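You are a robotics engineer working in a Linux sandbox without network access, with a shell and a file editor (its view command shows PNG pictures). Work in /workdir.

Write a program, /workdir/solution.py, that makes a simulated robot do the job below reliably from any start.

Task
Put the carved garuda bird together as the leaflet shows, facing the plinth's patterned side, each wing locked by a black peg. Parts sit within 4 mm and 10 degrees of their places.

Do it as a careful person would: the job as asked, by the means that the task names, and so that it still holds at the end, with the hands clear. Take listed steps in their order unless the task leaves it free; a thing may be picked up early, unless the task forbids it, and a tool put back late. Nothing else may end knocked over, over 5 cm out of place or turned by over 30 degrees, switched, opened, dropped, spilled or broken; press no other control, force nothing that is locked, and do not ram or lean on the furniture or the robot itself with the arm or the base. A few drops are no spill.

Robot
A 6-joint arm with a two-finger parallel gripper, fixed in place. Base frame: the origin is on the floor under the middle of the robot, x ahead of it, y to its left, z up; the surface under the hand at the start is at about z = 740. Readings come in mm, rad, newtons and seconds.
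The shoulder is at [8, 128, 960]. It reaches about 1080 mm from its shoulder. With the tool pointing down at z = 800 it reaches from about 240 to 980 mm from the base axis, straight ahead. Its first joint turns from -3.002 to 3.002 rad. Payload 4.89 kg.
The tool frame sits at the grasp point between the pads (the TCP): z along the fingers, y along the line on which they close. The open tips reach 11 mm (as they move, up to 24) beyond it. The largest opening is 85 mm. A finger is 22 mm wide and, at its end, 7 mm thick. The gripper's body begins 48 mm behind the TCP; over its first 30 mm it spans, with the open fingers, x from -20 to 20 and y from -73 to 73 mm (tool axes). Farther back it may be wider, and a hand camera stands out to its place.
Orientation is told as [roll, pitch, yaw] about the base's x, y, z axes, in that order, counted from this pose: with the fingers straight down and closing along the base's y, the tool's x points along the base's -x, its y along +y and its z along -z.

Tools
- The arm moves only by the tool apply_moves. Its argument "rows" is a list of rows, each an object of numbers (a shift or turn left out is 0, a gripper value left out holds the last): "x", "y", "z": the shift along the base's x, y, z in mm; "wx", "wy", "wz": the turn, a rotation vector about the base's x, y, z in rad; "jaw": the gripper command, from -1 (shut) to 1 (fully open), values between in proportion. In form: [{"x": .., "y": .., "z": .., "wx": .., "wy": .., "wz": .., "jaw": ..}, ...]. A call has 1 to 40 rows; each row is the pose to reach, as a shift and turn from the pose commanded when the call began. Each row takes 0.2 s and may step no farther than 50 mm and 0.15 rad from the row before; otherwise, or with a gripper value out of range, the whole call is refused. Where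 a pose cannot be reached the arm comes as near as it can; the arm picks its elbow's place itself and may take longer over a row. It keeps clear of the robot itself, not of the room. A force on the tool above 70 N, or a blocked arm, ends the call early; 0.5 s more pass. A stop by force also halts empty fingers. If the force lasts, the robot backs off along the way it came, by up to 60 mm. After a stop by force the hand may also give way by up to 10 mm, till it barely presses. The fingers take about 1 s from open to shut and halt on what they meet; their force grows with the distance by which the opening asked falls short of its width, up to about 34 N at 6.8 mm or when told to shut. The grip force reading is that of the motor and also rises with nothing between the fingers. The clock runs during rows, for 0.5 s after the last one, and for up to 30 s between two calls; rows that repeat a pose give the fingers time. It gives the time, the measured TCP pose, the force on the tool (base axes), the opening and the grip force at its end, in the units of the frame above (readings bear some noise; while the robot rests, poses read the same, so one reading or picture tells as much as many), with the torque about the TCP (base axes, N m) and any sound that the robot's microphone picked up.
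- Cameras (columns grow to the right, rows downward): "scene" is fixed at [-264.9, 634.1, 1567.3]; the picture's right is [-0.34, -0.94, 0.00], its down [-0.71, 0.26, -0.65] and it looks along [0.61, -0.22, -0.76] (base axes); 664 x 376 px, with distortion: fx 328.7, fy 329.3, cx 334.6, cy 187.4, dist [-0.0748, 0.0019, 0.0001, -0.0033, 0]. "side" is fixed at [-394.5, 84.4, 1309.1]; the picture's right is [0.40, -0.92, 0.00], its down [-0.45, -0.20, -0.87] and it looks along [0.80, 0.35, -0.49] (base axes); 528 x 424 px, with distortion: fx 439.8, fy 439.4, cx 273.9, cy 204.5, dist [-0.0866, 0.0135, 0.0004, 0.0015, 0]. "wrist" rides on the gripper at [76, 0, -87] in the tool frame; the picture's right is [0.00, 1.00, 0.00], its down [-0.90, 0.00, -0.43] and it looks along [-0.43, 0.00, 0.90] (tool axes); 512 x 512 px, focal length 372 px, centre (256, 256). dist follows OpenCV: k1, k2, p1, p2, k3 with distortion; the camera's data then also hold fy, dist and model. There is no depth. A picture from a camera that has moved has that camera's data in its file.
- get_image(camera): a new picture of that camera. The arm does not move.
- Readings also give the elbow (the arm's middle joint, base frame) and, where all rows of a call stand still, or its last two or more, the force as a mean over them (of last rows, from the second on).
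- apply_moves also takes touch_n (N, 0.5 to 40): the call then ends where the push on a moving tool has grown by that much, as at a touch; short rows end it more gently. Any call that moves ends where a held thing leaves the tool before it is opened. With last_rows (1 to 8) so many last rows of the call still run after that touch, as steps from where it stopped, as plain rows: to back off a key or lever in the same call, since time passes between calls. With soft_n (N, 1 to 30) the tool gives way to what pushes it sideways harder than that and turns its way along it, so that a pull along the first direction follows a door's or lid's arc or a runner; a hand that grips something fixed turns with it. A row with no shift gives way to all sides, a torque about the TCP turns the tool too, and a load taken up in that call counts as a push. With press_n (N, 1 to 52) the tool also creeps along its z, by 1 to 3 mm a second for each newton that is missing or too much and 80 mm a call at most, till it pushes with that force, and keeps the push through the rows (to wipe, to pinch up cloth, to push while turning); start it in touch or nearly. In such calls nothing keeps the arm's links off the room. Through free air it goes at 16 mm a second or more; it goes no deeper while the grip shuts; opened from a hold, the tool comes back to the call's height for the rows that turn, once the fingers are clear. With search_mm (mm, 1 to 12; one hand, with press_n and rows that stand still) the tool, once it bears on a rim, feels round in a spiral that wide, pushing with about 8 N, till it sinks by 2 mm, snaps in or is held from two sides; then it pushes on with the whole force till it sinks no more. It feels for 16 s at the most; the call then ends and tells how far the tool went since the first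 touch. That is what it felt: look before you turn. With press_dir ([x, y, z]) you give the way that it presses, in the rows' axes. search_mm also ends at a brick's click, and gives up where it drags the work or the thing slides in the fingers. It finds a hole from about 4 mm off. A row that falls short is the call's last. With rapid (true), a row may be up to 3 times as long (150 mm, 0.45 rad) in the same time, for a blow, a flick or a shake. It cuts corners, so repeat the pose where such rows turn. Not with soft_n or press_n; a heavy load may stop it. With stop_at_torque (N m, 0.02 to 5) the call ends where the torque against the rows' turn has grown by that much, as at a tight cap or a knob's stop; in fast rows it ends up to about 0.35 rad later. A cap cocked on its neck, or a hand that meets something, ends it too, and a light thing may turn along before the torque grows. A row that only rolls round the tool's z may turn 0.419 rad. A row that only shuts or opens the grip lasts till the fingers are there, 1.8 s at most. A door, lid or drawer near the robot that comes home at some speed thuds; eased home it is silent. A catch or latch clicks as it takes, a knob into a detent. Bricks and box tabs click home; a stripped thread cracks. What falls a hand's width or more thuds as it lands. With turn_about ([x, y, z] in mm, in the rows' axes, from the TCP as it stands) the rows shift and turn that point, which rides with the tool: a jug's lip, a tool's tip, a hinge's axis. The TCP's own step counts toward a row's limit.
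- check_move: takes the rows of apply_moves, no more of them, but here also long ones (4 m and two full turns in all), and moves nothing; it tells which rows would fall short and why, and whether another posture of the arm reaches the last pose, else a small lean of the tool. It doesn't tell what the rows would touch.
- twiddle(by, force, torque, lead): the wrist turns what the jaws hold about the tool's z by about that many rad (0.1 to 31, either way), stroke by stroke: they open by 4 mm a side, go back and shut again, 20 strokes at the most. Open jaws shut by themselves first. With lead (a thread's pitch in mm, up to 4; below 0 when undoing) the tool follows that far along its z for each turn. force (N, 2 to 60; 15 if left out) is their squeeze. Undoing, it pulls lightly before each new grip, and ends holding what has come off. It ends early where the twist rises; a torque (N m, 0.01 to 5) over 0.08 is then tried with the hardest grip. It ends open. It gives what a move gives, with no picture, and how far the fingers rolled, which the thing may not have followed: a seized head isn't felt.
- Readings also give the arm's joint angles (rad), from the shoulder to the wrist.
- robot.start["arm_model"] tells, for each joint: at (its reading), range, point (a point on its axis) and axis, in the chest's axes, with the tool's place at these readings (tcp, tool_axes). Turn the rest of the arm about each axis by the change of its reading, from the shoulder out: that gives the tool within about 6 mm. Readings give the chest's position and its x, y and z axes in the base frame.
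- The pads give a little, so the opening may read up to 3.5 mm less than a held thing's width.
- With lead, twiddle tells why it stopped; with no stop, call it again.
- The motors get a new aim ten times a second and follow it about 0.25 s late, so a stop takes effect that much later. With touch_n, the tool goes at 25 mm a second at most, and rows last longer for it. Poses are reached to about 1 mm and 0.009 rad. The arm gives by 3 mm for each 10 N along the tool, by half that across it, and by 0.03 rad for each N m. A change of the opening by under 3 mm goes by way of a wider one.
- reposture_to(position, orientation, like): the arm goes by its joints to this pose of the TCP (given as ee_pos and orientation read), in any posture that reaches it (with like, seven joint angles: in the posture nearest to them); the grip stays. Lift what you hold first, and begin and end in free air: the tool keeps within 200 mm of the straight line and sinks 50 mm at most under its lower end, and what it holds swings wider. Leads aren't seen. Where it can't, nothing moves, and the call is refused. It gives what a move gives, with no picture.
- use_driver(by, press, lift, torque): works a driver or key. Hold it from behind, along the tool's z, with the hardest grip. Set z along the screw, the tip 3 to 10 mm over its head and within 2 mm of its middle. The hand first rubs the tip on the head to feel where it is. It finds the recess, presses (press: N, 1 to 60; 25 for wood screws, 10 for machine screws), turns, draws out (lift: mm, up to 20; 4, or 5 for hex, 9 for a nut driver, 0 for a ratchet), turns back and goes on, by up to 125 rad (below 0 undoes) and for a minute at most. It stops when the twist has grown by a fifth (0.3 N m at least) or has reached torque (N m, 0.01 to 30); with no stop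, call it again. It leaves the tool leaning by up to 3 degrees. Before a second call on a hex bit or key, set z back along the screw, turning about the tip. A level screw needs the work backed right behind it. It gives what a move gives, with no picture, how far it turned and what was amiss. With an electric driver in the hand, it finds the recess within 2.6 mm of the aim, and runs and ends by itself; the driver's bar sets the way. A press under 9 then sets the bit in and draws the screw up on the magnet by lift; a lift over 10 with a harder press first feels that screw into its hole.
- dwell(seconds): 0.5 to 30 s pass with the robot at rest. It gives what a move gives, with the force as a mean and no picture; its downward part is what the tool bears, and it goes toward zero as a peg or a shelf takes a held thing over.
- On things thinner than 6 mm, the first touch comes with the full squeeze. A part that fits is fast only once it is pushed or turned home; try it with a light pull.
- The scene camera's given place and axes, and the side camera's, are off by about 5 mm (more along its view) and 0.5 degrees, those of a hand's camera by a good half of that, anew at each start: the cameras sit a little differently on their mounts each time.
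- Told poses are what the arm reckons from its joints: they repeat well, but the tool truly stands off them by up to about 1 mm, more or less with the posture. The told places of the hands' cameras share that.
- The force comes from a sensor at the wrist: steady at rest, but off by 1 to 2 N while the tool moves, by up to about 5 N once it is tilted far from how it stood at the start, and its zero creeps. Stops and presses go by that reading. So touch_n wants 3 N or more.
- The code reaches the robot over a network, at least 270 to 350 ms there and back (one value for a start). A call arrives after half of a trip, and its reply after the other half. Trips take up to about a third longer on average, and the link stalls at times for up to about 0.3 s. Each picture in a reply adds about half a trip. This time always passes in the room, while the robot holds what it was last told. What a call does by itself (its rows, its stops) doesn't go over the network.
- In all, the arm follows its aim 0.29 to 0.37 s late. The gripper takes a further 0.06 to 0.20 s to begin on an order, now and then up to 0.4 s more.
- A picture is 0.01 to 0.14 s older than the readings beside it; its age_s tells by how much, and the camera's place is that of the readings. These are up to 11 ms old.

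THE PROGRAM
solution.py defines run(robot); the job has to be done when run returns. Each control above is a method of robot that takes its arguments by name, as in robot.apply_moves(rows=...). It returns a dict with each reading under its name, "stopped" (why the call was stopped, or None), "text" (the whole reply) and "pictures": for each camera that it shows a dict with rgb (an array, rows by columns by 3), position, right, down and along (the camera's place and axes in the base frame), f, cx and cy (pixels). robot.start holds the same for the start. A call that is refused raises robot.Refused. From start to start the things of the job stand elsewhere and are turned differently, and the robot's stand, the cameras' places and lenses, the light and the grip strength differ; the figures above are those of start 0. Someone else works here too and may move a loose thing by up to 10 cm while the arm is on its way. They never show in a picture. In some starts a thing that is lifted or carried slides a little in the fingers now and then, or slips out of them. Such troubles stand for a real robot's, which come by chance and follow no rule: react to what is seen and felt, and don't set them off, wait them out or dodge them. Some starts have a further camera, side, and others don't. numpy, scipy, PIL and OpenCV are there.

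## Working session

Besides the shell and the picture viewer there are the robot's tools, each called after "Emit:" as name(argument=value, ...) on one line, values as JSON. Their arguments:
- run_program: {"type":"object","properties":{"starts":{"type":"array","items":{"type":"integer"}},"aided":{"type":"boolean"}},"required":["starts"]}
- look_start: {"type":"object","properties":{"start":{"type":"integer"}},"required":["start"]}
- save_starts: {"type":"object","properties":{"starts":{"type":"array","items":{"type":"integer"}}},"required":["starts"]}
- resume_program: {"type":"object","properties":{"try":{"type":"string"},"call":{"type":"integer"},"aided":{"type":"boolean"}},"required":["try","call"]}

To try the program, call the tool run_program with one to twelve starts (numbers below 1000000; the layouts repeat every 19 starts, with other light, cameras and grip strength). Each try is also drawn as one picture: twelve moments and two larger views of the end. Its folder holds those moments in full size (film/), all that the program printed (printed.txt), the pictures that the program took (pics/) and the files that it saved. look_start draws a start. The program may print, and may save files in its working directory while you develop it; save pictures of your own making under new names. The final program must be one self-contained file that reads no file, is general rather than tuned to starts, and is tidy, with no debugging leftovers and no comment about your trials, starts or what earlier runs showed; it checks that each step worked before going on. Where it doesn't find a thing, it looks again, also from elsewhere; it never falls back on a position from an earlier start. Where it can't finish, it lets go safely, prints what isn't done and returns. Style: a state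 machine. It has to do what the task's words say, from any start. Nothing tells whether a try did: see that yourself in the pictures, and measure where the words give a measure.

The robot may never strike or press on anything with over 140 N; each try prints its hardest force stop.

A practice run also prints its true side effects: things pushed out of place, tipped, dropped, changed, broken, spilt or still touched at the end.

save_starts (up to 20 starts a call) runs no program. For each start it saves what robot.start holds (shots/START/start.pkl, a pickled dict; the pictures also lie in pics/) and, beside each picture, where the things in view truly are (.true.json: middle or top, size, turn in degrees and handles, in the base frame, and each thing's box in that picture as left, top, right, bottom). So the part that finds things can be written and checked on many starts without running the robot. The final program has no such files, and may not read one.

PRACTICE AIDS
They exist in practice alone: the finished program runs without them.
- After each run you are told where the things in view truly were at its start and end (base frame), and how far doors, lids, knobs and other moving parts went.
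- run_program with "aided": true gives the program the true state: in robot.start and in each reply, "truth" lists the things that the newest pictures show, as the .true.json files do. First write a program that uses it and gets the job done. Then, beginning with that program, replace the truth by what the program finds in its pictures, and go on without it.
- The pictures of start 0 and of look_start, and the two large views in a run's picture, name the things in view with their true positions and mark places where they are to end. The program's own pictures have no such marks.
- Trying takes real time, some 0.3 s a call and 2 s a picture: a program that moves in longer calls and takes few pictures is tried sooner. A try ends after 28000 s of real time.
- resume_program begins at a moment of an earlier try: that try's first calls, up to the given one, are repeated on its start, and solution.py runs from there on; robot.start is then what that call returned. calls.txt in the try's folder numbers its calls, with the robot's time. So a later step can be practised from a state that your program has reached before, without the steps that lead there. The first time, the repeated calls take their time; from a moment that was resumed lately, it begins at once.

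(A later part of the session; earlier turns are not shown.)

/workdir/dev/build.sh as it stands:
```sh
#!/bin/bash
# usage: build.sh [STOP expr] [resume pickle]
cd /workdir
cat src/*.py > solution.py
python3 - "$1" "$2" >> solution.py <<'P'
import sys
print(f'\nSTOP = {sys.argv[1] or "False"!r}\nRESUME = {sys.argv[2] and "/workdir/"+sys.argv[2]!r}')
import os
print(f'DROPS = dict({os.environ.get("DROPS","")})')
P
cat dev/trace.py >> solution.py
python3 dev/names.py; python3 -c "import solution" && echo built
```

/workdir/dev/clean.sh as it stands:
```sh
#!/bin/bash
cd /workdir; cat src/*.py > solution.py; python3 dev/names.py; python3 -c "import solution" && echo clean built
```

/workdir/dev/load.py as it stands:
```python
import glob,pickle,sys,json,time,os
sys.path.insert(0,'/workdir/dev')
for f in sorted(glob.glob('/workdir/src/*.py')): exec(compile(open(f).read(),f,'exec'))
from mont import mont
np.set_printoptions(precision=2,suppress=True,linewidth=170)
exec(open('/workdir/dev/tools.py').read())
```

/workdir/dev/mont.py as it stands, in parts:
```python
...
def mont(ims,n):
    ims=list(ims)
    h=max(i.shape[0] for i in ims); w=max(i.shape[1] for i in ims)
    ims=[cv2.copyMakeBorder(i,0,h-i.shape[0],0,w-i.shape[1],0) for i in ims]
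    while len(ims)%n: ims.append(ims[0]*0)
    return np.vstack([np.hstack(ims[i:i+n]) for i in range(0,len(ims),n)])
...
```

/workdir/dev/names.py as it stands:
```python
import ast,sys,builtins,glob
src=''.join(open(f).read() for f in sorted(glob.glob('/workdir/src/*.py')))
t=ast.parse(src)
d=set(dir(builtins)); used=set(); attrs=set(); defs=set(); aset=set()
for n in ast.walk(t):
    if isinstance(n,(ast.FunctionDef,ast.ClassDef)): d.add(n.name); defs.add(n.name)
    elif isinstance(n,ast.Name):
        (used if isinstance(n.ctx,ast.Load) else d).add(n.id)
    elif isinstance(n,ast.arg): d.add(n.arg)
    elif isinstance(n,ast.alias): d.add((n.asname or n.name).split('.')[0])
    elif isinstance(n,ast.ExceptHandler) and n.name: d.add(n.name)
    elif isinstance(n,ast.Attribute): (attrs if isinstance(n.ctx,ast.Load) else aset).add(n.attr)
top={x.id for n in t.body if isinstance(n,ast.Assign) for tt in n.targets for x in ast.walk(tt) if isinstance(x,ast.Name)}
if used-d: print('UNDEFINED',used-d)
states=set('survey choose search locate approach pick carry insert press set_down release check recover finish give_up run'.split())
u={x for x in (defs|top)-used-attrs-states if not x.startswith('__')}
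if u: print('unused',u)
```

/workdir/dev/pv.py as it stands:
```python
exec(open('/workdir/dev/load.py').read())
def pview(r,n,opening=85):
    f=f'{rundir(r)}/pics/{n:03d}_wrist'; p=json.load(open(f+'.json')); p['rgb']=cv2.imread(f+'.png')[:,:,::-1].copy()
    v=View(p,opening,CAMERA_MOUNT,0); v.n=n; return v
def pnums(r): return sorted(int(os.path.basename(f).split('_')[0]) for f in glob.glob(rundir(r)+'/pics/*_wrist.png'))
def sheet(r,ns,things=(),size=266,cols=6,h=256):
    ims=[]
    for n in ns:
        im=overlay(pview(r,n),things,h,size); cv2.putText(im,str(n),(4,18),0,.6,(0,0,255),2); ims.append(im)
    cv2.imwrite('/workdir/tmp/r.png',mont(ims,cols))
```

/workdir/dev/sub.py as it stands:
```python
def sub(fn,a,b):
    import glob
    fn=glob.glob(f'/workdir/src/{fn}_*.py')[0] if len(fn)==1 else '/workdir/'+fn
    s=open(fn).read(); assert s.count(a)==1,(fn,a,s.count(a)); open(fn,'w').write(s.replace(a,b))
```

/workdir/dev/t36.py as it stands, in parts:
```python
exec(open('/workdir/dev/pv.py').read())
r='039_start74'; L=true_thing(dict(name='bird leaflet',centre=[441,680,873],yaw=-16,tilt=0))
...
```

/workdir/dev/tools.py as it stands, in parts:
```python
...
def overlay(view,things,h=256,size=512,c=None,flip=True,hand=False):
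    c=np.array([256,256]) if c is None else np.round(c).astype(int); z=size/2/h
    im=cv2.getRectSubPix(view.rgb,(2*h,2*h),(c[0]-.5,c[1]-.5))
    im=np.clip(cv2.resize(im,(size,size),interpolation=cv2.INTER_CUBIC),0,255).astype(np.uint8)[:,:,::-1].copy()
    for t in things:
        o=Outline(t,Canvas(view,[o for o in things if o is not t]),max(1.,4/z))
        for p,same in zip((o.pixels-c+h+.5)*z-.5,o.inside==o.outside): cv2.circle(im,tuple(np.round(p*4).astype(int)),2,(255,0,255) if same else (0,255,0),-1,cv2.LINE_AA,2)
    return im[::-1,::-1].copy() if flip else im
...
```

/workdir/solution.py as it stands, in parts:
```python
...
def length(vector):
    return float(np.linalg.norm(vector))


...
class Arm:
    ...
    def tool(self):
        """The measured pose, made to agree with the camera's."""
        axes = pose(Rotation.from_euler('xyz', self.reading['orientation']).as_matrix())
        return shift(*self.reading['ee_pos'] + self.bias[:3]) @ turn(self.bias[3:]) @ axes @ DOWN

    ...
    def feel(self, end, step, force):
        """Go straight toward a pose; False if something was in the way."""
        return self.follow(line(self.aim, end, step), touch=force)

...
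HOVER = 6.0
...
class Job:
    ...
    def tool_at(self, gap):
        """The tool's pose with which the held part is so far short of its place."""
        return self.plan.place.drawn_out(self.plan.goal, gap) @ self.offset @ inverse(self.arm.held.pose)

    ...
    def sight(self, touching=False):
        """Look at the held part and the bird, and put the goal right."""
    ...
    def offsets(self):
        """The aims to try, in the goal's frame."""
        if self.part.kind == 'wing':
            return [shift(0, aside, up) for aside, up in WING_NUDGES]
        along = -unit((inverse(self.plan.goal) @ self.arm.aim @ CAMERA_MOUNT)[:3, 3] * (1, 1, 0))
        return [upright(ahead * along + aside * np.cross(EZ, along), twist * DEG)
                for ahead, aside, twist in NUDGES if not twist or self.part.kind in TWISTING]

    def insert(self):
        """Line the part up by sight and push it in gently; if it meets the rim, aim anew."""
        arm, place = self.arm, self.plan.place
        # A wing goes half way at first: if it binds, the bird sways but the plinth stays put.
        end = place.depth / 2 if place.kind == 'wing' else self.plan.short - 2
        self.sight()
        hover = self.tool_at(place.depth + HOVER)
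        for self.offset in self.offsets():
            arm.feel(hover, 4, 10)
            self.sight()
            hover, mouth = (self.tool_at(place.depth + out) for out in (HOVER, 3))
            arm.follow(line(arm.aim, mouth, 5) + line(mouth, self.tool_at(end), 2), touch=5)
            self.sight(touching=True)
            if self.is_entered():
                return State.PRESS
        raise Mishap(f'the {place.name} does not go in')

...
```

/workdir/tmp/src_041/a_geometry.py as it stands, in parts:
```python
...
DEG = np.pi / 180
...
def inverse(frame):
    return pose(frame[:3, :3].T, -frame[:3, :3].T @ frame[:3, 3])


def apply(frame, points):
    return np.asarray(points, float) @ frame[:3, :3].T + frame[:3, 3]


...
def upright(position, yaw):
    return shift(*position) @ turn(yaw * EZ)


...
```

```bash
cd /workdir && cp solution.py tmp/solution_041.py && cat > dev/t38.py <<'E'
exec(open('/workdir/dev/pv.py').read())
r='041_start88'; ns=pnums(r)
near=[n for n in ns if 150<n<260 and length(pview(r,n).tool[:3,3]-(600,375,875))<70]; print(near)
ims=[]
for n in ns[-6:]+near[1:13]:
    im=overlay(pview(r,n),[],190,266); cv2.putText(im,str(n),(4,18),0,.6,(0,0,255),2); ims.append(im)
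cv2.imwrite('tmp/r.png',mont(ims,6))
E
rm -f tmp/r.png; python3 dev/t38.py
```

```text
[200, 203, 205, 207, 209, 211, 213, 216, 218, 220, 222, 224, 226, 229, 231]
```

View /workdir/tmp/r.png

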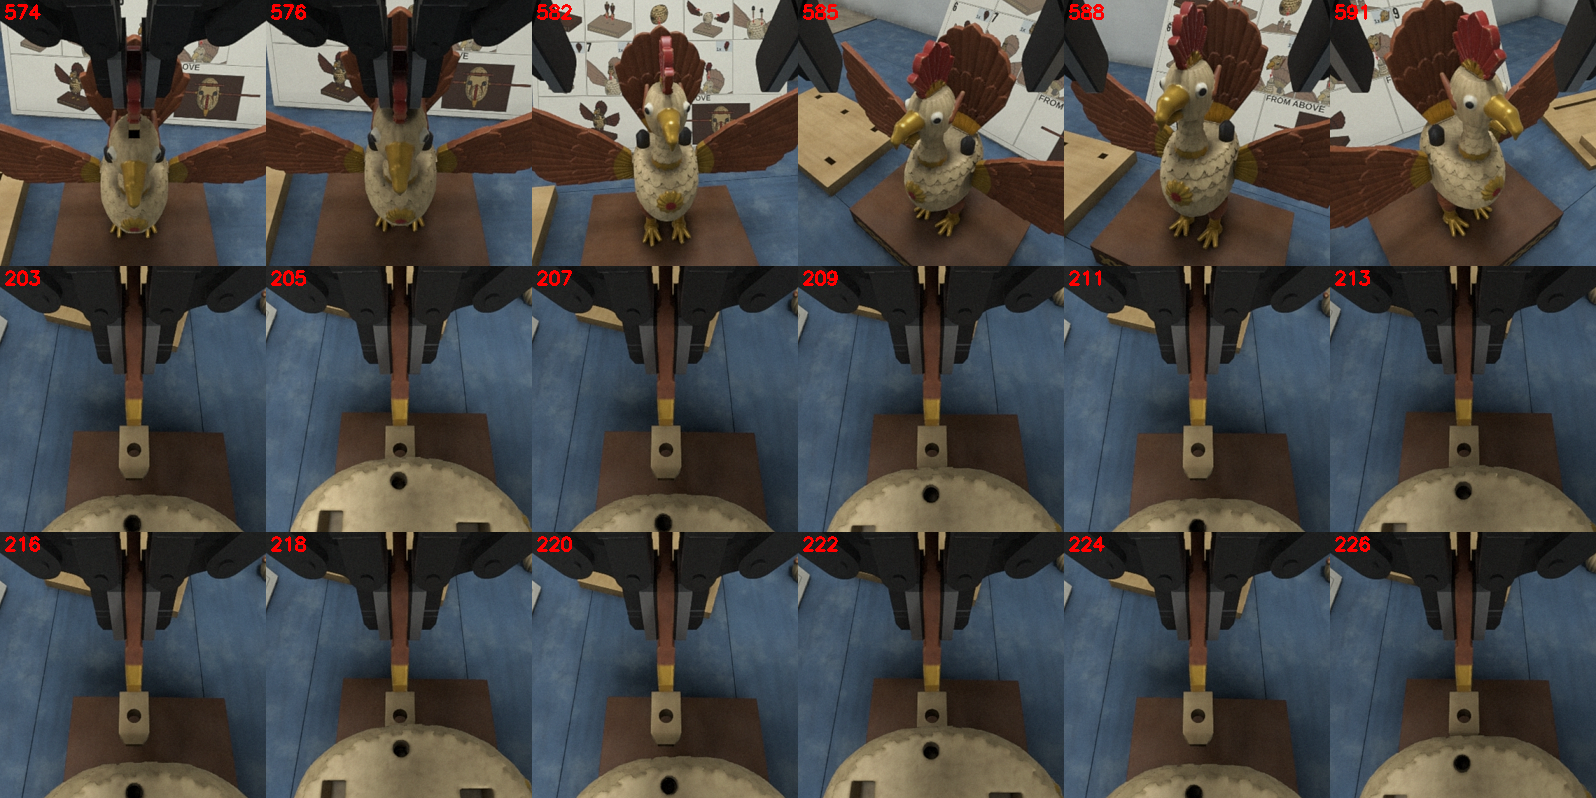

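```bash
cd /workdir && cat > dev/t39.py <<'E'
exec(open('/workdir/dev/pv.py').read())
r='041_start88'; B=upright((512,382,846),-9*DEG)
for n in [200, 203, 205, 207, 209, 211, 213, 216, 218, 220, 222, 224, 226, 229, 231]+[n for n in pnums(r) if 232<n<300]:
    v=pview(r,n); print(n,np.round(apply(inverse(B),v.tool[:3,3]),1),end=' | ')
E
python3 dev/t39.py; dev/build.sh "len(job.scene.bird)>5 or job.setbacks>5"
```

```text
200 [113.2   4.7  33.9] | 203 [94.1  4.9 34.7] | 205 [77.4  4.9 34.7] | 207 [94.3  4.3 34.7] | 209 [78.2  4.8 36.8] | 211 [95.   4.5 36.6] | 213 [78.   5.4 33.5] | 216 [94.1  5.6 32.3] | 218 [76.5  6.3 35.3] | 220 [93.1  6.7 35. ] | 222 [78.3  4.8 35.1] | 224 [94.8  4.  35.1] | 226 [76.7  5.  38.3] | 229 [93.9  4.7 39. ] | 231 [77.5  4.9 30.8] | 236 [303.3  54.  -35.2] | 245 [ 54.6 -40.  112.7] | 248 [  1.3 -38.  120.8] | 252 [ 329.7 -114.4   35.9] | 255 [341.  -61.1  53.1] | 258 [340.7  -5.9  35.4] | 262 [362.4 -62.4 -16.3] | 265 [362.4 -61.6 -61.2] | 270 [112.3   5.9  33.2] | 272 [92.7  5.1 34.7] | 274 [75.9  6.  33.7] | 276 [62.1  5.8 34.2] | 283 [-15.8 -41.9 113.2] | 286 [ 36.2 -36.2 120.4] | 289 [277.7  -3.3  35.8] | 292 [275.1  51.   53.2] | 295 [249.5  92.3  36.2] | unused {'shove'}
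built
```

Emit:
run_program(starts=[88], aided=true)

```text
start 88: the program ran to its end; ended at 421 s after 213 calls; force stops 0; side effects: none; picture: runs/042_start88/film.png
truly, at the start (base frame, mm): bird plinth middle [512.0, 376.0, 754.0], turned -9.0 degrees; carved bird body middle [442.0, 223.0, 768.0], turned -139.0 degrees; bird leg middle [159.0, 620.0, 780.0], turned 28.0 degrees; carved wing middle [816.0, 390.0, 793.0], turned 154.0 degrees; black locking peg middle [100.0, 372.0, 746.0], turned 32.0 degrees; bird leg middle [381.0, 297.0, 780.0], turned -81.0 degrees; carved wing middle [864.0, 262.0, 793.0], turned -26.0 degrees; black locking peg middle [64.0, 552.0, 746.0], turned 80.0 degrees; fan-shaped tail middle [727.0, 322.0, 807.0], turned -26.0 degrees; bird neck middle [256.0, 615.0, 768.0], turned -28.0 degrees; beaked bird head middle [739.0, 185.0, 756.0], turned 47.0 degrees; red crest middle [338.0, 376.0, 773.0], turned -7.0 degrees; leg holder middle [269.0, 427.0, 751.0], turned -7.0 degrees
truly, at the end (base frame, mm): bird plinth middle [512.0, 376.0, 754.0], turned -9.0 degrees; carved bird body middle [513.0, 383.0, 846.0], turned -9.0 degrees; bird leg middle [497.0, 378.0, 791.0], turned -9.0 degrees; carved wing middle [586.0, 376.0, 885.0], turned -9.0 degrees; black locking peg middle [100.0, 372.0, 746.0], turned 32.0 degrees; bird leg middle [527.0, 373.0, 792.0], turned -10.0 degrees; carved wing middle [441.0, 398.0, 885.0], turned 171.0 degrees; black locking peg middle [64.0, 552.0, 746.0], turned 80.0 degrees; fan-shaped tail middle [727.0, 322.0, 807.0], turned -26.0 degrees; bird neck middle [256.0, 615.0, 768.0], turned -28.0 degrees; beaked bird head middle [739.0, 185.0,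 756.0], turned 47.0 degrees; red crest middle [338.0, 376.0, 773.0], turned -7.0 degrees; leg holder middle [269.0, 427.0, 751.0], turned -7.0 degrees; bird leaflet middle [570.0, 634.0, 873.0], turned -14.0 degrees; wing holder middle [830.0, 328.0, 753.0], turned -26.0 degrees
END CHECK undone ['body', 'left peg', 'right peg', 'tail', 'neck', 'head', 'crest'] clock 420.4 cpu 60 real 466 MB 260
```

```bash
cd /workdir && cp tmp/solution_041.py solution.py; W=150 dev/lg 042_start88 150 999 "^== |^[A-Z_]+:|held.*wing|sight|t5 |t8 |^ *body" | grep -A200 "PICK wing" | head -60
```

```text
== PICK wing #162 clock 323.1 cpu 52 real 353
== CARRY wing #166 clock 329.0 cpu 52 real 359
== INSERT wing #169 clock 339.5 cpu 52 real 373
 held 0.88 0.2s wing [628.3 368.1 887.3] yaw -8.8 tilt 0.2 | err [-0.7 0.1 -0.7] tyaw -8 ttilt 0
 sight 0.4s out 24.9 gap 46.9 tipoff [46.9 0.31 0.32] ang 0.7 inhand [-0. 0. -0.] [ 0. -0. 0.]
 body [512.7 381.4 845.7] yaw -9.6 tilt 0.2 | err [-0.3 -1.6 -0.3] tyaw -9 ttilt 0
 held 0.93 0.3s wing [610.2 370.2 888.5] yaw -9.8 tilt 0.3 | err [-0.8 0.2 -0.5] tyaw -9 ttilt 0
 sight 0.6s out 6.6 gap 28.6 tipoff [28.56 -0.95 1.41] ang 0.7 inhand [-0. 0. -0.] [ 0. -0. 0.]
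 body [513.1 382.4 845.7] yaw -9.2 tilt 0.2 | err [ 0.1 -0.6 -0.3] tyaw -9 ttilt 0
 #173 move 8 [-16.7 4.1 -0.2] j9.0 t5 -> [589.5, 375.0, 879.5] F[0.5, -0.6, 0.1] w7.3 
 held 1.02 0.1s wing [593. 374. 888.] yaw -9.3 tilt 0.2 | err [-1. 0. -0.] tyaw -9 ttilt 0
 sight 0.6s out -10.6 gap 11.4 tipoff [11.4 -0.19 0.6 ] ang 0.2 inhand [-0. 0. -0.] [ 0. -0. 0.]
 body [512.5 382.3 845.8] yaw -9.1 tilt 0.1 | err [-0.5 -0.7 -0.2] tyaw -9 ttilt 0
== PRESS wing #174 clock 346.2 cpu 54 real 386
 #175 move 9 [-14.4 2.2 -0.1] j9.0 t8 -> [575.9, 377.2, 879.4] F[0.5, -0.8, 0.7] w7.3 
 held 0.63 0.1s wing [579.3 376.5 887.7] yaw -9.3 tilt 0.2 | err [-0.7 0.5 -0.3] tyaw -9 ttilt 0
 sight 0.7s out -21.9 gap 0.1 tipoff [ 0.11 -0.44 0.23] ang 0.3 inhand [-0. 0. -0.] [ 0. -0. 0.]
 body [510.1 382.9 845.9] yaw -8.6 tilt 0.3 | err [ 0.1 -0.1 -1.1] tyaw -9 ttilt 0
== RELEASE wing #176 clock 350.1 cpu 55 real 394
== CHECK wing #178 clock 355.7 cpu 55 real 398
== CHOOSE wing #185 clock 366.1 cpu 56 real 407
== LOCATE wing #185 clock 366.1 cpu 56 real 407
== APPROACH wing #194 clock 379.6 cpu 56 real 419
== PICK wing #197 clock 386.4 cpu 57 real 425
== CARRY wing #201 clock 392.3 cpu 57 real 430
== INSERT wing #204 clock 404.1 cpu 58 real 442
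 held 0.93 0.2s wing [398.5 405.4 887.5] yaw 170.7 tilt 0.3 | err [ 1.5 0.4 -0.5] tyaw 171 ttilt 0
 sight 0.4s out 25.4 gap 47.4 tipoff [47.43 -0.11 -0.45] ang 0.3 inhand [-0. 0. -0.] [-0. -0. 0.]
 body [512.9 381.7 845.7] yaw -9.0 tilt 0.3 | err [ 0.9 -1.3 -0.3] tyaw -8 ttilt 0
 held 0.95 0.3s wing [417.2 402. 888.2] yaw 170.7 tilt 0.3 | err [ 2.2 -0. 0.2] tyaw 171 ttilt 0
 sight 0.6s out 6.1 gap 28.1 tipoff [28.1 0.08 0.69] ang 0.3 inhand [-0. 0. -0.] [-0. -0. 0.]
 body [512.6 381.7 845.8] yaw -8.5 tilt 0.2 | err [ 0.6 -1.3 -0.2] tyaw -8 ttilt 0
 #208 move 8 [16.6 -3. 0.1] j9.0 t5 -> [436.5, 398.7, 880.1] F[-0.8, -0.9, 0.4] w7.3 
 held 1.04 0.1s wing [433.5 399. 888.4] yaw 170.7 tilt 0.2 | err [ 1.5 -0. 0.4] tyaw 171 ttilt 0
 sight 0.7s out -9.3 gap 12.7 tipoff [12.72 -0.36 1.17] ang 0.3 inhand [-0. 0. -0.] [-0. -0. 0.]
 body [513.9 381.1 845.8] yaw -8.4 tilt 0.3 | err [ 0.9 -1.9 -0.2] tyaw -8 ttilt 1
== PRESS wing #209 clock 410.8 cpu 59 real 455
 #210 move 9 [15.1 -2.9 0.1] j9.0 t8 -> [451.8, 396.1, 880.7] F[-0.9, -0.6, 1.0] w7.3 
 held 0.59 0.1s wing [448.7 396.6 888.6] yaw 170.7 tilt 0.2 | err [ 1.7 0.6 -0.4] tyaw 171 ttilt 0
 sight 0.6s out -21.4 gap 0.6 tipoff [0.62 0.39 1.72] ang 0.3 inhand [-0. 0. -0.] [-0. -0. 0.]
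 body [517.3 380.8 845.9] yaw -9.2 tilt 0.3 | err [ 0.3 -1.2 -1.1] tyaw -9 ttilt 2
== RELEASE wing #211 clock 414.8 cpu 60 real 462
== CHECK wing #213 clock 420.4 cpu 60 real 466
```

```bash
cd /workdir && python3 - <<'E'
exec(open('dev/sub.py').read())
sub('l','''        # A wing goes half way at first: if it binds, the bird sways but the plinth stays put.
        end = place.depth / 2 if place.kind == 'wing' else self.plan.short - 2
        self.sight()
        hover = self.tool_at(place.depth + HOVER)
        for self.offset in self.offsets():
            arm.feel(hover, 4, 10)
''','''        self.sight()
        hover = self.tool_at(place.depth + HOVER)
        for attempt, self.offset in enumerate(self.offsets()):
            # A wing goes about half way at first: if it binds, the bird sways but the plinth stays put.
            end = place.depth / 2 - min(attempt, 2) if place.kind == 'wing' else self.plan.short - 2
            arm.feel(hover, 4, 10)
''')
E
dev/clean.sh; cp -r src tmp/src_043; cp solution.py tmp/solution_043.py; rm -rf runs/039_* runs/042_* runs/041_start{80,81,82,84,85,86,87,89,90,91}; grep -n "open(\|pickle\|import os\|truth" solution.py
```

```text
unused {'shove'}
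clean built
1320:    def in_the_open(self, tool, load):
1341:        out, into = self.in_the_open(start, load), self.in_the_open(end, load)
1499:def room_to_open(part, grasp, space, extras, skew=0.0):
1522:            and room_to_open(part, grasp, space, (24, 14, 8, 4), grasp.skew))
1537:                and room_to_open(part.at(frame), grasp, space, (16, 10, 6)))
1617:            room = (way, spot, yaw) not in plans and room_to_open(part.at(goal), grasp, space, (16, 10, 6))
2545:                    and room_to_open(part.at(goal), hold, space, (10,))):
```

Emit:
run_program(starts=[92,94,95,96,97,98,99,100,101,102,103,104])

```text
start 92: the program ran to its end; ended at 922 s after 476 calls; force stops 0; side effects: none; picture: runs/043_start92/film.png
truly, at the start (base frame, mm): bird plinth middle [441.0, 517.0, 754.0], turned -9.0 degrees; carved bird body middle [272.0, 367.0, 768.0], turned -23.0 degrees; bird leg middle [94.0, 403.0, 780.0], turned -105.0 degrees; carved wing middle [644.0, 491.0, 793.0], turned -175.0 degrees; black locking peg middle [31.0, 558.0, 759.0], turned -9.0 degrees; bird leg middle [230.0, 713.0, 753.0], turned -23.0 degrees; carved wing middle [750.0, 404.0, 793.0], turned 5.0 degrees; black locking peg middle [25.0, 465.0, 746.0], turned -13.0 degrees; fan-shaped tail middle [601.0, 387.0, 807.0], turned 5.0 degrees; bird neck middle [161.0, 753.0, 768.0], turned -25.0 degrees; beaked bird head middle [463.0, 316.0, 756.0], turned 61.0 degrees; red crest middle [222.0, 545.0, 773.0], turned -9.0 degrees; leg holder middle [155.0, 599.0, 751.0], turned -9.0 degrees
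truly, at the end (base frame, mm): bird plinth middle [441.0, 517.0, 754.0], turned -9.0 degrees; carved bird body middle [443.0, 524.0, 846.0], turned -9.0 degrees; bird leg middle [456.0, 514.0, 791.0], turned -10.0 degrees; carved wing middle [515.0, 516.0, 885.0], turned -9.0 degrees; black locking peg middle [461.0, 525.0, 865.0], turned -35.0 degrees; bird leg middle [426.0, 519.0, 791.0], turned -9.0 degrees; carved wing middle [371.0, 541.0, 885.0], turned 171.0 degrees; black locking peg middle [425.0, 531.0, 865.0], turned 55.0 degrees; fan-shaped tail middle [447.0, 550.0, 915.0], turned -10.0 degrees; bird neck middle [439.0, 505.0, 889.0], turned 81.0 degrees; beaked bird head middle [438.0, 496.0, 922.0], turned -9.0 degrees; red crest middle [439.0, 506.0, 949.0], turned 81.0 degrees; bird leaflet middle [474.0, 780.0, 873.0], turned -10.0 degrees; leg holder middle [155.0, 599.0, 751.0], turned -9.0 degrees; wing holder middle [687.0, 444.0, 753.0], turned 5.0 degrees
The bird is put together.

start 94: the program ran to its end; ended at 938 s after 459 calls; force stops 0; side effects: none; picture: runs/043_start94/film.png
truly, at the start (base frame, mm): bird plinth middle [412.0, 512.0, 754.0], turned 8.0 degrees; carved bird body middle [329.0, 306.0, 768.0], turned 166.0 degrees; bird leg middle [180.0, 395.0, 780.0], turned 109.0 degrees; carved wing middle [683.0, 449.0, 793.0], turned -176.0 degrees; black locking peg middle [-35.0, 570.0, 746.0], turned -64.0 degrees; bird leg middle [135.0, 337.0, 780.0], turned -127.0 degrees; carved wing middle [789.0, 362.0, 793.0], turned 4.0 degrees; black locking peg middle [104.0, 413.0, 746.0], turned -140.0 degrees; fan-shaped tail middle [641.0, 346.0, 807.0], turned 4.0 degrees; bird neck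 middle [22.0, 372.0, 768.0], turned 52.0 degrees; beaked bird head middle [571.0, 276.0, 756.0], turned -107.0 degrees; red crest middle [213.0, 437.0, 773.0], turned -27.0 degrees; leg holder middle [166.0, 510.0, 751.0], turned -27.0 degrees; bird leaflet middle [479.0, 725.0, 873.0], turned 3.0 degrees
truly, at the end (base frame, mm): bird plinth middle [412.0, 512.0, 754.0], turned 8.0 degrees; carved bird body middle [412.0, 519.0, 846.0], turned 7.0 degrees; bird leg middle [427.0, 514.0, 791.0], turned 8.0 degrees; carved wing middle [339.0, 514.0, 885.0], turned -173.0 degrees; black locking peg middle [393.0, 521.0, 865.0], turned 117.0 degrees; bird leg middle [398.0, 510.0, 791.0], turned 8.0 degrees; carved wing middle [484.0, 533.0, 885.0], turned 8.0 degrees; black locking peg middle [430.0, 526.0, 865.0], turned -175.0 degrees; fan-shaped tail middle [408.0, 545.0, 915.0], turned 7.0 degrees; bird neck middle [414.0, 500.0, 889.0], turned 100.0 degrees; beaked bird head middle [416.0, 491.0, 922.0], turned 7.0 degrees; red crest middle [415.0, 500.0, 949.0], turned 97.0 degrees; bird leaflet middle [479.0, 725.0, 873.0], turned 3.0 degrees; leg holder middle [166.0, 510.0, 751.0], turned -27.0 degrees; wing holder middle [727.0, 403.0, 753.0], turned 4.0 degrees
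The bird is put together.

start 95: the program ran to its end; ended at 818 s after 431 calls; force stops 0; side effects: none; picture: runs/043_start95/film.png
truly, at the start (base frame, mm): bird plinth middle [429.0, 527.0, 754.0], turned 5.0 degrees; carved bird body middle [327.0, 385.0, 768.0], turned -81.0 degrees; bird leg middle [234.0, 418.0, 780.0], turned -96.0 degrees; carved wing middle [719.0, 493.0, 793.0], turned 171.0 degrees; black locking peg middle [-22.0, 587.0, 745.0], turned 113.0 degrees; bird leg middle [159.0, 390.0, 780.0], turned -64.0 degrees; carved wing middle [802.0, 383.0, 793.0], turned -9.0 degrees; black locking peg middle [72.0, 391.0, 746.0], turned -102.0 degrees; fan-shaped tail middle [654.0, 402.0, 807.0], turned -9.0 degrees; bird neck middle [512.0, 304.0, 768.0], turned -33.0 degrees; beaked bird head middle [523.0, 379.0, 756.0], turned -151.0 degrees; red crest middle [198.0, 520.0, 773.0], turned -33.0 degrees
truly, at the end (base frame, mm): bird plinth middle [429.0, 527.0, 754.0], turned 5.0 degrees; carved bird body middle [429.0, 534.0, 846.0], turned 6.0 degrees; bird leg middle [445.0, 528.0, 791.0], turned 5.0 degrees; carved wing middle [502.0, 545.0, 885.0], turned 6.0 degrees; black locking peg middle [411.0, 536.0, 865.0], turned -163.0 degrees; bird leg middle [415.0, 525.0, 791.0], turned 6.0 degrees; carved wing middle [356.0, 531.0, 885.0], turned -174.0 degrees; black locking peg middle [447.0, 540.0, 865.0], turned -95.0 degrees; fan-shaped tail middle [427.0, 560.0, 915.0], turned 6.0 degrees; bird neck middle [432.0, 515.0, 889.0], turned 95.0 degrees; beaked bird head middle [433.0, 506.0, 922.0], turned 6.0 degrees; red crest middle [431.0, 515.0, 949.0], turned -84.0 degrees; bird leaflet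 middle [498.0, 742.0, 873.0], turned -7.0 degrees; leg holder middle [158.0, 596.0, 751.0], turned -33.0 degrees
The bird is put together.

start 96: the program ran to its end; ended at 891 s after 462 calls; force stops 0; side effects: none; picture: runs/043_start96/film.png
truly, at the start (base frame, mm): bird plinth middle [512.0, 446.0, 754.0], turned -9.0 degrees; carved bird body middle [328.0, 321.0, 768.0], turned 6.0 degrees; bird leg middle [228.0, 375.0, 780.0], turned 68.0 degrees; carved wing middle [755.0, 419.0, 793.0], turned -169.0 degrees; black locking peg middle [64.0, 456.0, 746.0], turned -82.0 degrees; bird leg middle [206.0, 637.0, 780.0], turned -106.0 degrees; carved wing middle [870.0, 344.0, 793.0], turned 11.0 degrees; black locking peg middle [163.0, 352.0, 746.0], turned -61.0 degrees; fan-shaped tail middle [724.0, 312.0, 807.0], turned 11.0 degrees; bird neck middle [116.0, 612.0, 768.0], turned 126.0 degrees; beaked bird head middle [452.0, 279.0, 756.0], turned 85.0 degrees; red crest middle [334.0, 447.0, 773.0], turned -6.0 degrees
truly, at the end (base frame, mm): bird plinth middle [512.0, 446.0, 754.0], turned -9.0 degrees; carved bird body middle [513.0, 453.0, 846.0], turned -10.0 degrees; bird leg middle [527.0, 444.0, 791.0], turned -10.0 degrees; carved wing middle [586.0, 444.0, 885.0], turned -11.0 degrees; black locking peg middle [496.0, 460.0, 865.0], turned -2.0 degrees; bird leg middle [497.0, 449.0, 791.0], turned -9.0 degrees; carved wing middle [442.0, 470.0, 885.0], turned 170.0 degrees; black locking peg middle [532.0, 454.0, 865.0], turned -118.0 degrees; fan-shaped tail middle [518.0, 479.0, 915.0], turned -9.0 degrees; bird neck middle [510.0, 433.0, 889.0], turned 171.0 degrees; beaked bird head middle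 [508.0, 425.0, 922.0], turned -9.0 degrees; red crest middle [510.0, 434.0, 949.0], turned 81.0 degrees; bird leaflet middle [544.0, 704.0, 873.0], turned -11.0 degrees; leg holder middle [264.0, 498.0, 751.0], turned -6.0 degrees; wing holder middle [803.0, 377.0, 753.0], turned 11.0 degrees
The bird is put together.

start 97: the program ran to its end; ended at 966 s after 476 calls; force stops 0; side effects: none; picture: runs/043_start97/film.png
truly, at the start (base frame, mm): bird plinth middle [462.0, 543.0, 754.0], turned 6.0 degrees; carved bird body middle [343.0, 406.0, 768.0], turned 115.0 degrees; bird leg middle [207.0, 667.0, 780.0], turned -90.0 degrees; carved wing middle [730.0, 505.0, 793.0], turned 174.0 degrees; black locking peg middle [7.0, 461.0, 746.0], turned -173.0 degrees; bird leg middle [68.0, 711.0, 780.0], turned -129.0 degrees; carved wing middle [819.0, 401.0, 793.0], turned -6.0 degrees; black locking peg middle [281.0, 632.0, 746.0], turned -121.0 degrees; fan-shaped tail middle [670.0, 411.0, 807.0], turned -6.0 degrees; bird neck middle [147.0, 363.0, 768.0], turned 162.0 degrees; beaked bird head middle [568.0, 343.0, 756.0], turned 68.0 degrees; red crest middle [252.0, 505.0, 773.0], turned -6.0 degrees; leg holder middle [182.0, 555.0, 751.0], turned -6.0 degrees; bird leaflet middle [441.0, 789.0, 873.0], turned -11.0 degrees
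truly, at the end (base frame, mm): bird plinth middle [462.0, 543.0, 754.0], turned 6.0 degrees; carved bird body middle [461.0, 550.0, 846.0], turned 6.0 degrees; bird leg middle [477.0, 544.0, 791.0], turned 6.0 degrees; carved wing middle [534.0, 562.0, 885.0], turned 6.0 degrees; black locking peg middle [479.0, 556.0, 865.0], turned 129.0 degrees; bird leg middle [447.0, 541.0, 791.0], turned 6.0 degrees; carved wing middle [388.0, 546.0, 885.0], turned -174.0 degrees; black locking peg middle [443.0, 552.0, 865.0], turned 75.0 degrees; fan-shaped tail middle [459.0, 576.0, 915.0], turned 6.0 degrees; bird neck middle [463.0, 530.0, 889.0], turned -85.0 degrees; beaked bird head middle [464.0, 521.0, 922.0], turned 6.0 degrees; red crest middle [463.0, 530.0, 949.0], turned 96.0 degrees; bird leaflet middle [441.0, 789.0, 873.0], turned -11.0 degrees; leg holder middle [182.0, 555.0, 751.0], turned -6.0 degrees; wing holder middle [764.0, 452.0, 753.0], turned -6.0 degrees
LOCATE: the peg is not where it was
The bird is put together.

start 98: the program ran to its end; ended at 923 s after 487 calls; force stops 0; side effects: none; picture: runs/043_start98/film.png
truly, at the start (base frame, mm): bird plinth middle [582.0, 461.0, 754.0], turned -3.0 degrees; carved bird body middle [394.0, 314.0, 768.0], turned 1.0 degrees; bird leg middle [232.0, 678.0, 780.0], turned 23.0 degrees; carved wing middle [800.0, 367.0, 793.0], turned -160.0 degrees; black locking peg middle [156.0, 411.0, 746.0], turned -19.0 degrees; bird leg middle [352.0, 613.0, 780.0], turned 88.0 degrees; carved wing middle [925.0, 311.0, 793.0], turned 20.0 degrees; black locking peg middle [223.0, 316.0, 746.0], turned -3.0 degrees; fan-shaped tail middle [786.0, 255.0, 807.0], turned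 20.0 degrees; bird neck middle [458.0, 370.0, 768.0], turned -39.0 degrees; beaked bird head middle [618.0, 260.0, 756.0], turned 11.0 degrees; red crest middle [392.0, 432.0, 773.0], turned -9.0 degrees; leg holder middle [325.0, 486.0, 751.0], turned -9.0 degrees
truly, at the end (base frame, mm): bird plinth middle [582.0, 461.0, 754.0], turned -3.0 degrees; carved bird body middle [583.0, 468.0, 846.0], turned -3.0 degrees; bird leg middle [598.0, 460.0, 791.0], turned -4.0 degrees; carved wing middle [656.0, 468.0, 885.0], turned -3.0 degrees; black locking peg middle [601.0, 471.0, 865.0], turned 115.0 degrees; bird leg middle [567.0, 462.0, 791.0], turned -3.0 degrees; carved wing middle [510.0, 476.0, 885.0], turned 177.0 degrees; black locking peg middle [565.0, 473.0, 865.0], turned 87.0 degrees; fan-shaped tail middle [585.0, 494.0, 915.0], turned -3.0 degrees; bird neck middle [582.0, 449.0, 889.0], turned -4.0 degrees; beaked bird head middle [581.0, 439.0, 922.0], turned -3.0 degrees; red crest middle [582.0, 449.0, 949.0], turned 87.0 degrees; bird leaflet middle [631.0, 648.0, 873.0], turned -22.0 degrees; wing holder middle [855.0, 335.0, 753.0], turned 22.0 degrees; leg holder middle [325.0, 486.0, 751.0], turned -9.0 degrees
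The bird is put together.

start 99: the program ran to its end; ended at 907 s after 459 calls; force stops 0; side effects: none; picture: runs/043_start99/film.png
truly, at the start (base frame, mm): bird plinth middle [370.0, 517.0, 754.0], turned -9.0 degrees; carved bird body middle [287.0, 373.0, 768.0], turned 66.0 degrees; bird leg middle [-17.0, 601.0, 780.0], turned 170.0 degrees; carved wing middle [637.0, 501.0, 793.0], turned -179.0 degrees; black locking peg middle [-85.0, 650.0, 746.0], turned -109.0 degrees; bird leg middle [32.0, 372.0, 780.0], turned -16.0 degrees; carved wing middle [738.0, 408.0, 793.0], turned 1.0 degrees; black locking peg middle [-18.0, 439.0, 746.0], turned -76.0 degrees; fan-shaped tail middle [589.0, 400.0, 807.0], turned 1.0 degrees; bird neck middle [178.0, 359.0, 768.0], turned -53.0 degrees; beaked bird head middle [396.0, 324.0, 756.0], turned 63.0 degrees; red crest middle [185.0, 453.0, 773.0], turned -27.0 degrees; bird leaflet middle [365.0, 714.0, 873.0], turned -23.0 degrees; leg holder middle [137.0, 525.0, 751.0], turned -27.0 degrees
truly, at the end (base frame, mm): bird plinth middle [370.0, 517.0, 754.0], turned -9.0 degrees; carved bird body middle [372.0, 524.0, 846.0], turned -10.0 degrees; bird leg middle [385.0, 515.0, 791.0], turned -9.0 degrees; carved wing middle [445.0, 516.0, 885.0], turned -10.0 degrees; bird leg middle [356.0, 520.0, 791.0], turned -9.0 degrees; carved wing middle [300.0, 540.0, 885.0], turned 171.0 degrees; black locking peg middle [354.0, 532.0, 865.0], turned 110.0 degrees; fan-shaped tail middle [376.0, 550.0, 915.0], turned -10.0 degrees; bird neck middle [368.0, 504.0, 889.0], turned -99.0 degrees; beaked bird head middle [367.0, 495.0, 922.0], turned -9.0 degrees; red crest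 middle [368.0, 505.0, 949.0], turned 81.0 degrees; bird leaflet middle [365.0, 714.0, 873.0], turned -23.0 degrees; leg holder middle [137.0, 525.0, 751.0], turned -27.0 degrees; wing holder middle [678.0, 452.0, 753.0], turned 1.0 degrees
The bird is put together.

start 100: the program ran to its end; ended at 927 s after 470 calls; force stops 0; side effects: none; picture: runs/043_start100/film.png
truly, at the start (base frame, mm): bird plinth middle [405.0, 482.0, 754.0], turned -9.0 degrees; carved bird body middle [315.0, 354.0, 768.0], turned -119.0 degrees; bird leg middle [47.0, 404.0, 780.0], turned -88.0 degrees; carved wing middle [658.0, 470.0, 793.0], turned -165.0 degrees; black locking peg middle [99.0, 716.0, 746.0], turned 36.0 degrees; bird leg middle [85.0, 346.0, 780.0], turned 135.0 degrees; carved wing middle [778.0, 405.0, 793.0], turned 15.0 degrees; black locking peg middle [247.0, 595.0, 746.0], turned -85.0 degrees; fan-shaped tail middle [636.0, 360.0, 807.0], turned 15.0 degrees; bird neck middle [430.0, 316.0, 768.0], turned -127.0 degrees; beaked bird head middle [546.0, 288.0, 756.0], turned -130.0 degrees; red crest middle [224.0, 424.0, 773.0], turned -23.0 degrees; wing holder middle [709.0, 432.0, 753.0], turned 15.0 degrees; leg holder middle [172.0, 493.0, 751.0], turned -23.0 degrees
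truly, at the end (base frame, mm): bird plinth middle [405.0, 482.0, 754.0], turned -9.0 degrees; carved bird body middle [407.0, 489.0, 846.0], turned -8.0 degrees; bird leg middle [391.0, 484.0, 791.0], turned -9.0 degrees; carved wing middle [480.0, 482.0, 885.0], turned -9.0 degrees; black locking peg middle [389.0, 496.0, 865.0], turned 117.0 degrees; bird leg middle [421.0, 479.0, 791.0], turned -9.0 degrees; carved wing middle [335.0, 504.0, 885.0], turned 171.0 degrees; black locking peg middle [426.0, 490.0, 865.0], turned -104.0 degrees; fan-shaped tail middle [411.0, 515.0, 915.0], turned -9.0 degrees; bird neck middle [404.0, 469.0, 889.0], turned -97.0 degrees; beaked bird head middle [402.0, 460.0, 922.0], turned -9.0 degrees; red crest middle [404.0, 470.0, 949.0], turned 80.0 degrees; leg holder middle [172.0, 493.0, 751.0], turned -23.0 degrees; bird leaflet middle [451.0, 739.0, 873.0], turned -5.0 degrees; wing holder middle [709.0, 432.0, 753.0], turned 15.0 degrees
LOCATE: the peg is not where it was
The bird is put together.

start 101: the program ran to its end; ended at 1106 s after 565 calls; force stops 0; side effects: none; picture: runs/043_start101/film.png
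truly, at the start (base frame, mm): bird plinth middle [512.0, 517.0, 754.0], turned -9.0 degrees; carved bird body middle [384.0, 359.0, 768.0], turned 83.0 degrees; bird leg middle [100.0, 687.0, 780.0], turned -158.0 degrees; carved wing middle [780.0, 508.0, 793.0], turned 155.0 degrees; black locking peg middle [182.0, 778.0, 746.0], turned -115.0 degrees; bird leg middle [131.0, 447.0, 780.0], turned -145.0 degrees; carved wing middle [830.0, 380.0, 793.0], turned -25.0 degrees; black locking peg middle [241.0, 526.0, 767.0], turned 3.0 degrees; fan-shaped tail middle [692.0, 438.0, 807.0], turned -25.0 degrees; bird neck middle [362.0, 460.0, 768.0], turned 16.0 degrees; beaked bird head middle [595.0, 339.0, 756.0], turned 143.0 degrees; red crest middle [340.0, 531.0, 773.0], turned 3.0 degrees
truly, at the end (base frame, mm): bird plinth middle [511.0, 517.0, 754.0], turned -9.0 degrees; carved bird body middle [513.0, 525.0, 846.0], turned -9.0 degrees; bird leg middle [527.0, 515.0, 791.0], turned -9.0 degrees; carved wing middle [441.0, 540.0, 885.0], turned 171.0 degrees; black locking peg middle [495.0, 531.0, 865.0], turned 60.0 degrees; bird leg middle [497.0, 520.0, 791.0], turned -9.0 degrees; carved wing middle [586.0, 517.0, 885.0], turned -9.0 degrees; black locking peg middle [532.0, 525.0, 865.0], turned -8.0 degrees; fan-shaped tail middle [517.0, 550.0, 915.0], turned 171.0 degrees; bird neck middle [510.0, 505.0, 889.0], turned 80.0 degrees; beaked bird head middle [509.0, 495.0, 922.0], turned -9.0 degrees; red crest middle [510.0, 505.0, 949.0], turned 81.0 degrees; leg holder middle [263.0, 569.0, 751.0], turned 3.0 degrees; bird leaflet middle [543.0, 789.0, 873.0], turned -7.0 degrees; wing holder middle [795.0, 446.0, 753.0], turned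 -25.0 degrees
LOCATE: the peg is not where it was
PICK: the peg has been moved
SHOVE: the peg is out of reach
SHOVE: the peg is out of reach
SHOVE: the peg is out of reach
LOCATE: the peg is not where it was
The bird is put together.

start 102: the program ran to its end; ended at 946 s after 512 calls; force stops 0; side effects: none; picture: runs/043_start102/film.png
truly, at the start (base frame, mm): bird plinth middle [370.0, 517.0, 754.0], turned -9.0 degrees; carved bird body middle [249.0, 398.0, 768.0], turned 58.0 degrees; bird leg middle [-52.0, 445.0, 780.0], turned 22.0 degrees; carved wing middle [583.0, 496.0, 793.0], turned -171.0 degrees; black locking peg middle [-45.0, 722.0, 746.0], turned -106.0 degrees; bird leg middle [9.0, 683.0, 780.0], turned -134.0 degrees; carved wing middle [696.0, 419.0, 793.0], turned 9.0 degrees; black locking peg middle [-44.0, 523.0, 746.0], turned 76.0 degrees; fan-shaped tail middle [549.0, 390.0, 807.0], turned 9.0 degrees; bird neck middle [160.0, 358.0, 768.0], turned -92.0 degrees; beaked bird head middle [465.0, 323.0, 756.0], turned 12.0 degrees; red crest middle [199.0, 515.0, 773.0], turned 2.0 degrees; wing holder middle [630.0, 454.0, 753.0], turned 9.0 degrees
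truly, at the end (base frame, mm): bird plinth middle [370.0, 517.0, 754.0], turned -9.0 degrees; carved bird body middle [371.0, 524.0, 846.0], turned -9.0 degrees; bird leg middle [355.0, 519.0, 791.0], turned -9.0 degrees; carved wing middle [444.0, 515.0, 885.0], turned -10.0 degrees; black locking peg middle [390.0, 525.0, 865.0], turned -111.0 degrees; bird leg middle [385.0, 514.0, 791.0], turned -9.0 degrees; carved wing middle [300.0, 540.0, 885.0], turned 171.0 degrees; black locking peg middle [354.0, 531.0, 865.0], turned 95.0 degrees; fan-shaped tail middle [376.0, 549.0, 915.0], turned -9.0 degrees; bird neck middle [368.0, 505.0, 889.0], turned -9.0 degrees; beaked bird head middle [367.0, 495.0, 922.0], turned -9.0 degrees; red crest middle [368.0, 505.0, 949.0], turned 80.0 degrees; bird leaflet middle [410.0, 769.0, 873.0], turned -6.0 degrees; leg holder middle [122.0, 554.0, 751.0], turned 2.0 degrees; wing holder middle [630.0, 454.0, 753.0], turned 9.0 degrees
LOCATE: the wing is not where it was
LOCATE: the wing is not where it was
LOCATE: the tail is not where it was
The bird is put together.

start 103: the program ran to its end; ended at 966 s after 477 calls; force stops 0; side effects: none; picture: runs/043_start103/film.png
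truly, at the start (base frame, mm): bird plinth middle [432.0, 392.0, 754.0], turned 8.0 degrees; carved bird body middle [312.0, 229.0, 768.0], turned 164.0 degrees; bird leg middle [404.0, 194.0, 780.0], turned 109.0 degrees; carved wing middle [715.0, 355.0, 793.0], turned 179.0 degrees; black locking peg middle [310.0, 488.0, 746.0], turned -130.0 degrees; bird leg middle [7.0, 337.0, 780.0], turned -46.0 degrees; carved wing middle [812.0, 258.0, 793.0], turned -1.0 degrees; black locking peg middle [152.0, 377.0, 767.0], turned -9.0 degrees; fan-shaped tail middle [662.0, 256.0, 807.0], turned -1.0 degrees; bird neck middle [240.0, 305.0, 768.0], turned 142.0 degrees; beaked bird head middle [578.0, 205.0, 756.0], turned -79.0 degrees; red crest middle [251.0, 361.0, 773.0], turned -9.0 degrees; leg holder middle [184.0, 415.0, 751.0], turned -9.0 degrees; bird leaflet middle [486.0, 621.0, 873.0], turned -15.0 degrees
truly, at the end (base frame, mm): bird plinth middle [432.0, 392.0, 754.0], turned 8.0 degrees; carved bird body middle [431.0, 399.0, 846.0], turned 8.0 degrees; bird leg middle [447.0, 394.0, 791.0], turned 7.0 degrees; carved wing middle [502.0, 413.0, 885.0], turned 8.0 degrees; black locking peg middle [412.0, 400.0, 865.0], turned 142.0 degrees; bird leg middle [417.0, 390.0, 791.0], turned 8.0 degrees; carved wing middle [358.0, 392.0, 885.0], turned -172.0 degrees; black locking peg middle [448.0, 406.0, 865.0], turned -25.0 degrees; fan-shaped tail middle [427.0, 424.0, 915.0], turned 8.0 degrees; bird neck middle [434.0, 380.0, 889.0], turned -81.0 degrees; beaked bird head middle [435.0, 370.0, 922.0], turned 8.0 degrees; red crest middle [434.0, 380.0, 949.0], turned 98.0 degrees; bird leaflet middle [486.0, 621.0, 873.0], turned -15.0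 degrees; leg holder middle [184.0, 415.0, 751.0], turned -9.0 degrees; wing holder middle [753.0, 304.0, 753.0], turned -1.0 degrees
The bird is put together.

start 104: the program ran to its end; ended at 789 s after 425 calls; force stops 0; side effects: none; picture: runs/043_start104/film.png
truly, at the start (base frame, mm): bird plinth middle [547.0, 411.0, 754.0], turned -9.0 degrees; carved bird body middle [402.0, 282.0, 768.0], turned -60.0 degrees; bird leg middle [124.0, 325.0, 780.0], turned -82.0 degrees; carved wing middle [820.0, 404.0, 793.0], turned 163.0 degrees; black locking peg middle [113.0, 492.0, 746.0], turned 34.0 degrees; bird leg middle [177.0, 290.0, 780.0], turned -30.0 degrees; carved wing middle [887.0, 285.0, 793.0], turned -17.0 degrees; black locking peg middle [166.0, 367.0, 746.0], turned 61.0 degrees; fan-shaped tail middle [742.0, 323.0, 807.0], turned -17.0 degrees; bird neck middle [588.0, 203.0, 768.0], turned 32.0 degrees; beaked bird head middle [635.0, 276.0, 756.0], turned 82.0 degrees; red crest middle [361.0, 445.0, 773.0], turned 9.0 degrees
truly, at the end (base frame, mm): bird plinth middle [547.0, 411.0, 754.0], turned -9.0 degrees; carved bird body middle [548.0, 418.0, 846.0], turned -9.0 degrees; bird leg middle [532.0, 413.0, 791.0], turned -9.0 degrees; carved wing middle [621.0, 411.0, 885.0], turned -9.0 degrees; black locking peg middle [531.0, 425.0, 865.0], turned 52.0 degrees; bird leg middle [562.0, 409.0, 791.0], turned -9.0 degrees; carved wing middle [477.0, 434.0, 885.0], turned 171.0 degrees; black locking peg middle [567.0, 419.0, 865.0], turned 103.0 degrees; fan-shaped tail middle [552.0, 444.0, 915.0], turned -9.0 degrees; bird neck middle [546.0, 399.0, 889.0], turned 81.0 degrees; beaked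 bird head middle [545.0, 390.0, 922.0], turned -9.0 degrees; red crest middle [546.0, 400.0, 949.0], turned 81.0 degrees; bird leaflet middle [569.0, 662.0, 873.0], turned -16.0 degrees; leg holder middle [280.0, 475.0, 751.0], turned 9.0 degrees; wing holder middle [843.0, 345.0, 753.0], turned -17.0 degrees
The bird is put together.
```

```bash
cd /workdir && cmp solution.py tmp/solution_043.py && echo same && wc solution.py && cat dev/pv.py && ls; ls runs 2>/dev/null | tail -15
```

```text
same
  2601  14650 124625 solution.py
exec(open('/workdir/dev/load.py').read())
def pview(r,n,opening=85):
    f=f'{rundir(r)}/pics/{n:03d}_wrist'; p=json.load(open(f+'.json')); p['rgb']=cv2.imread(f+'.png')[:,:,::-1].copy()
    v=View(p,opening,CAMERA_MOUNT,0); v.n=n; return v
def pnums(r): return sorted(int(os.path.basename(f).split('_')[0]) for f in glob.glob(rundir(r)+'/pics/*_wrist.png'))
def sheet(r,ns,things=(),size=266,cols=6,h=256):
    ims=[]
    for n in ns:
        im=overlay(pview(r,n),things,h,size); cv2.putText(im,str(n),(4,18),0,.6,(0,0,255),2); ims.append(im)
    cv2.imwrite('/workdir/tmp/r.png',mont(ims,cols))
dev
holds
old
pics
runs
scenes
shots
solution.py
src
start0
surv
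tmp
040_start74
041_start83
041_start88
043_start100
043_start101
043_start102
043_start103
043_start104
043_start92
043_start94
043_start95
043_start96
043_start97
043_start98
043_start99
```

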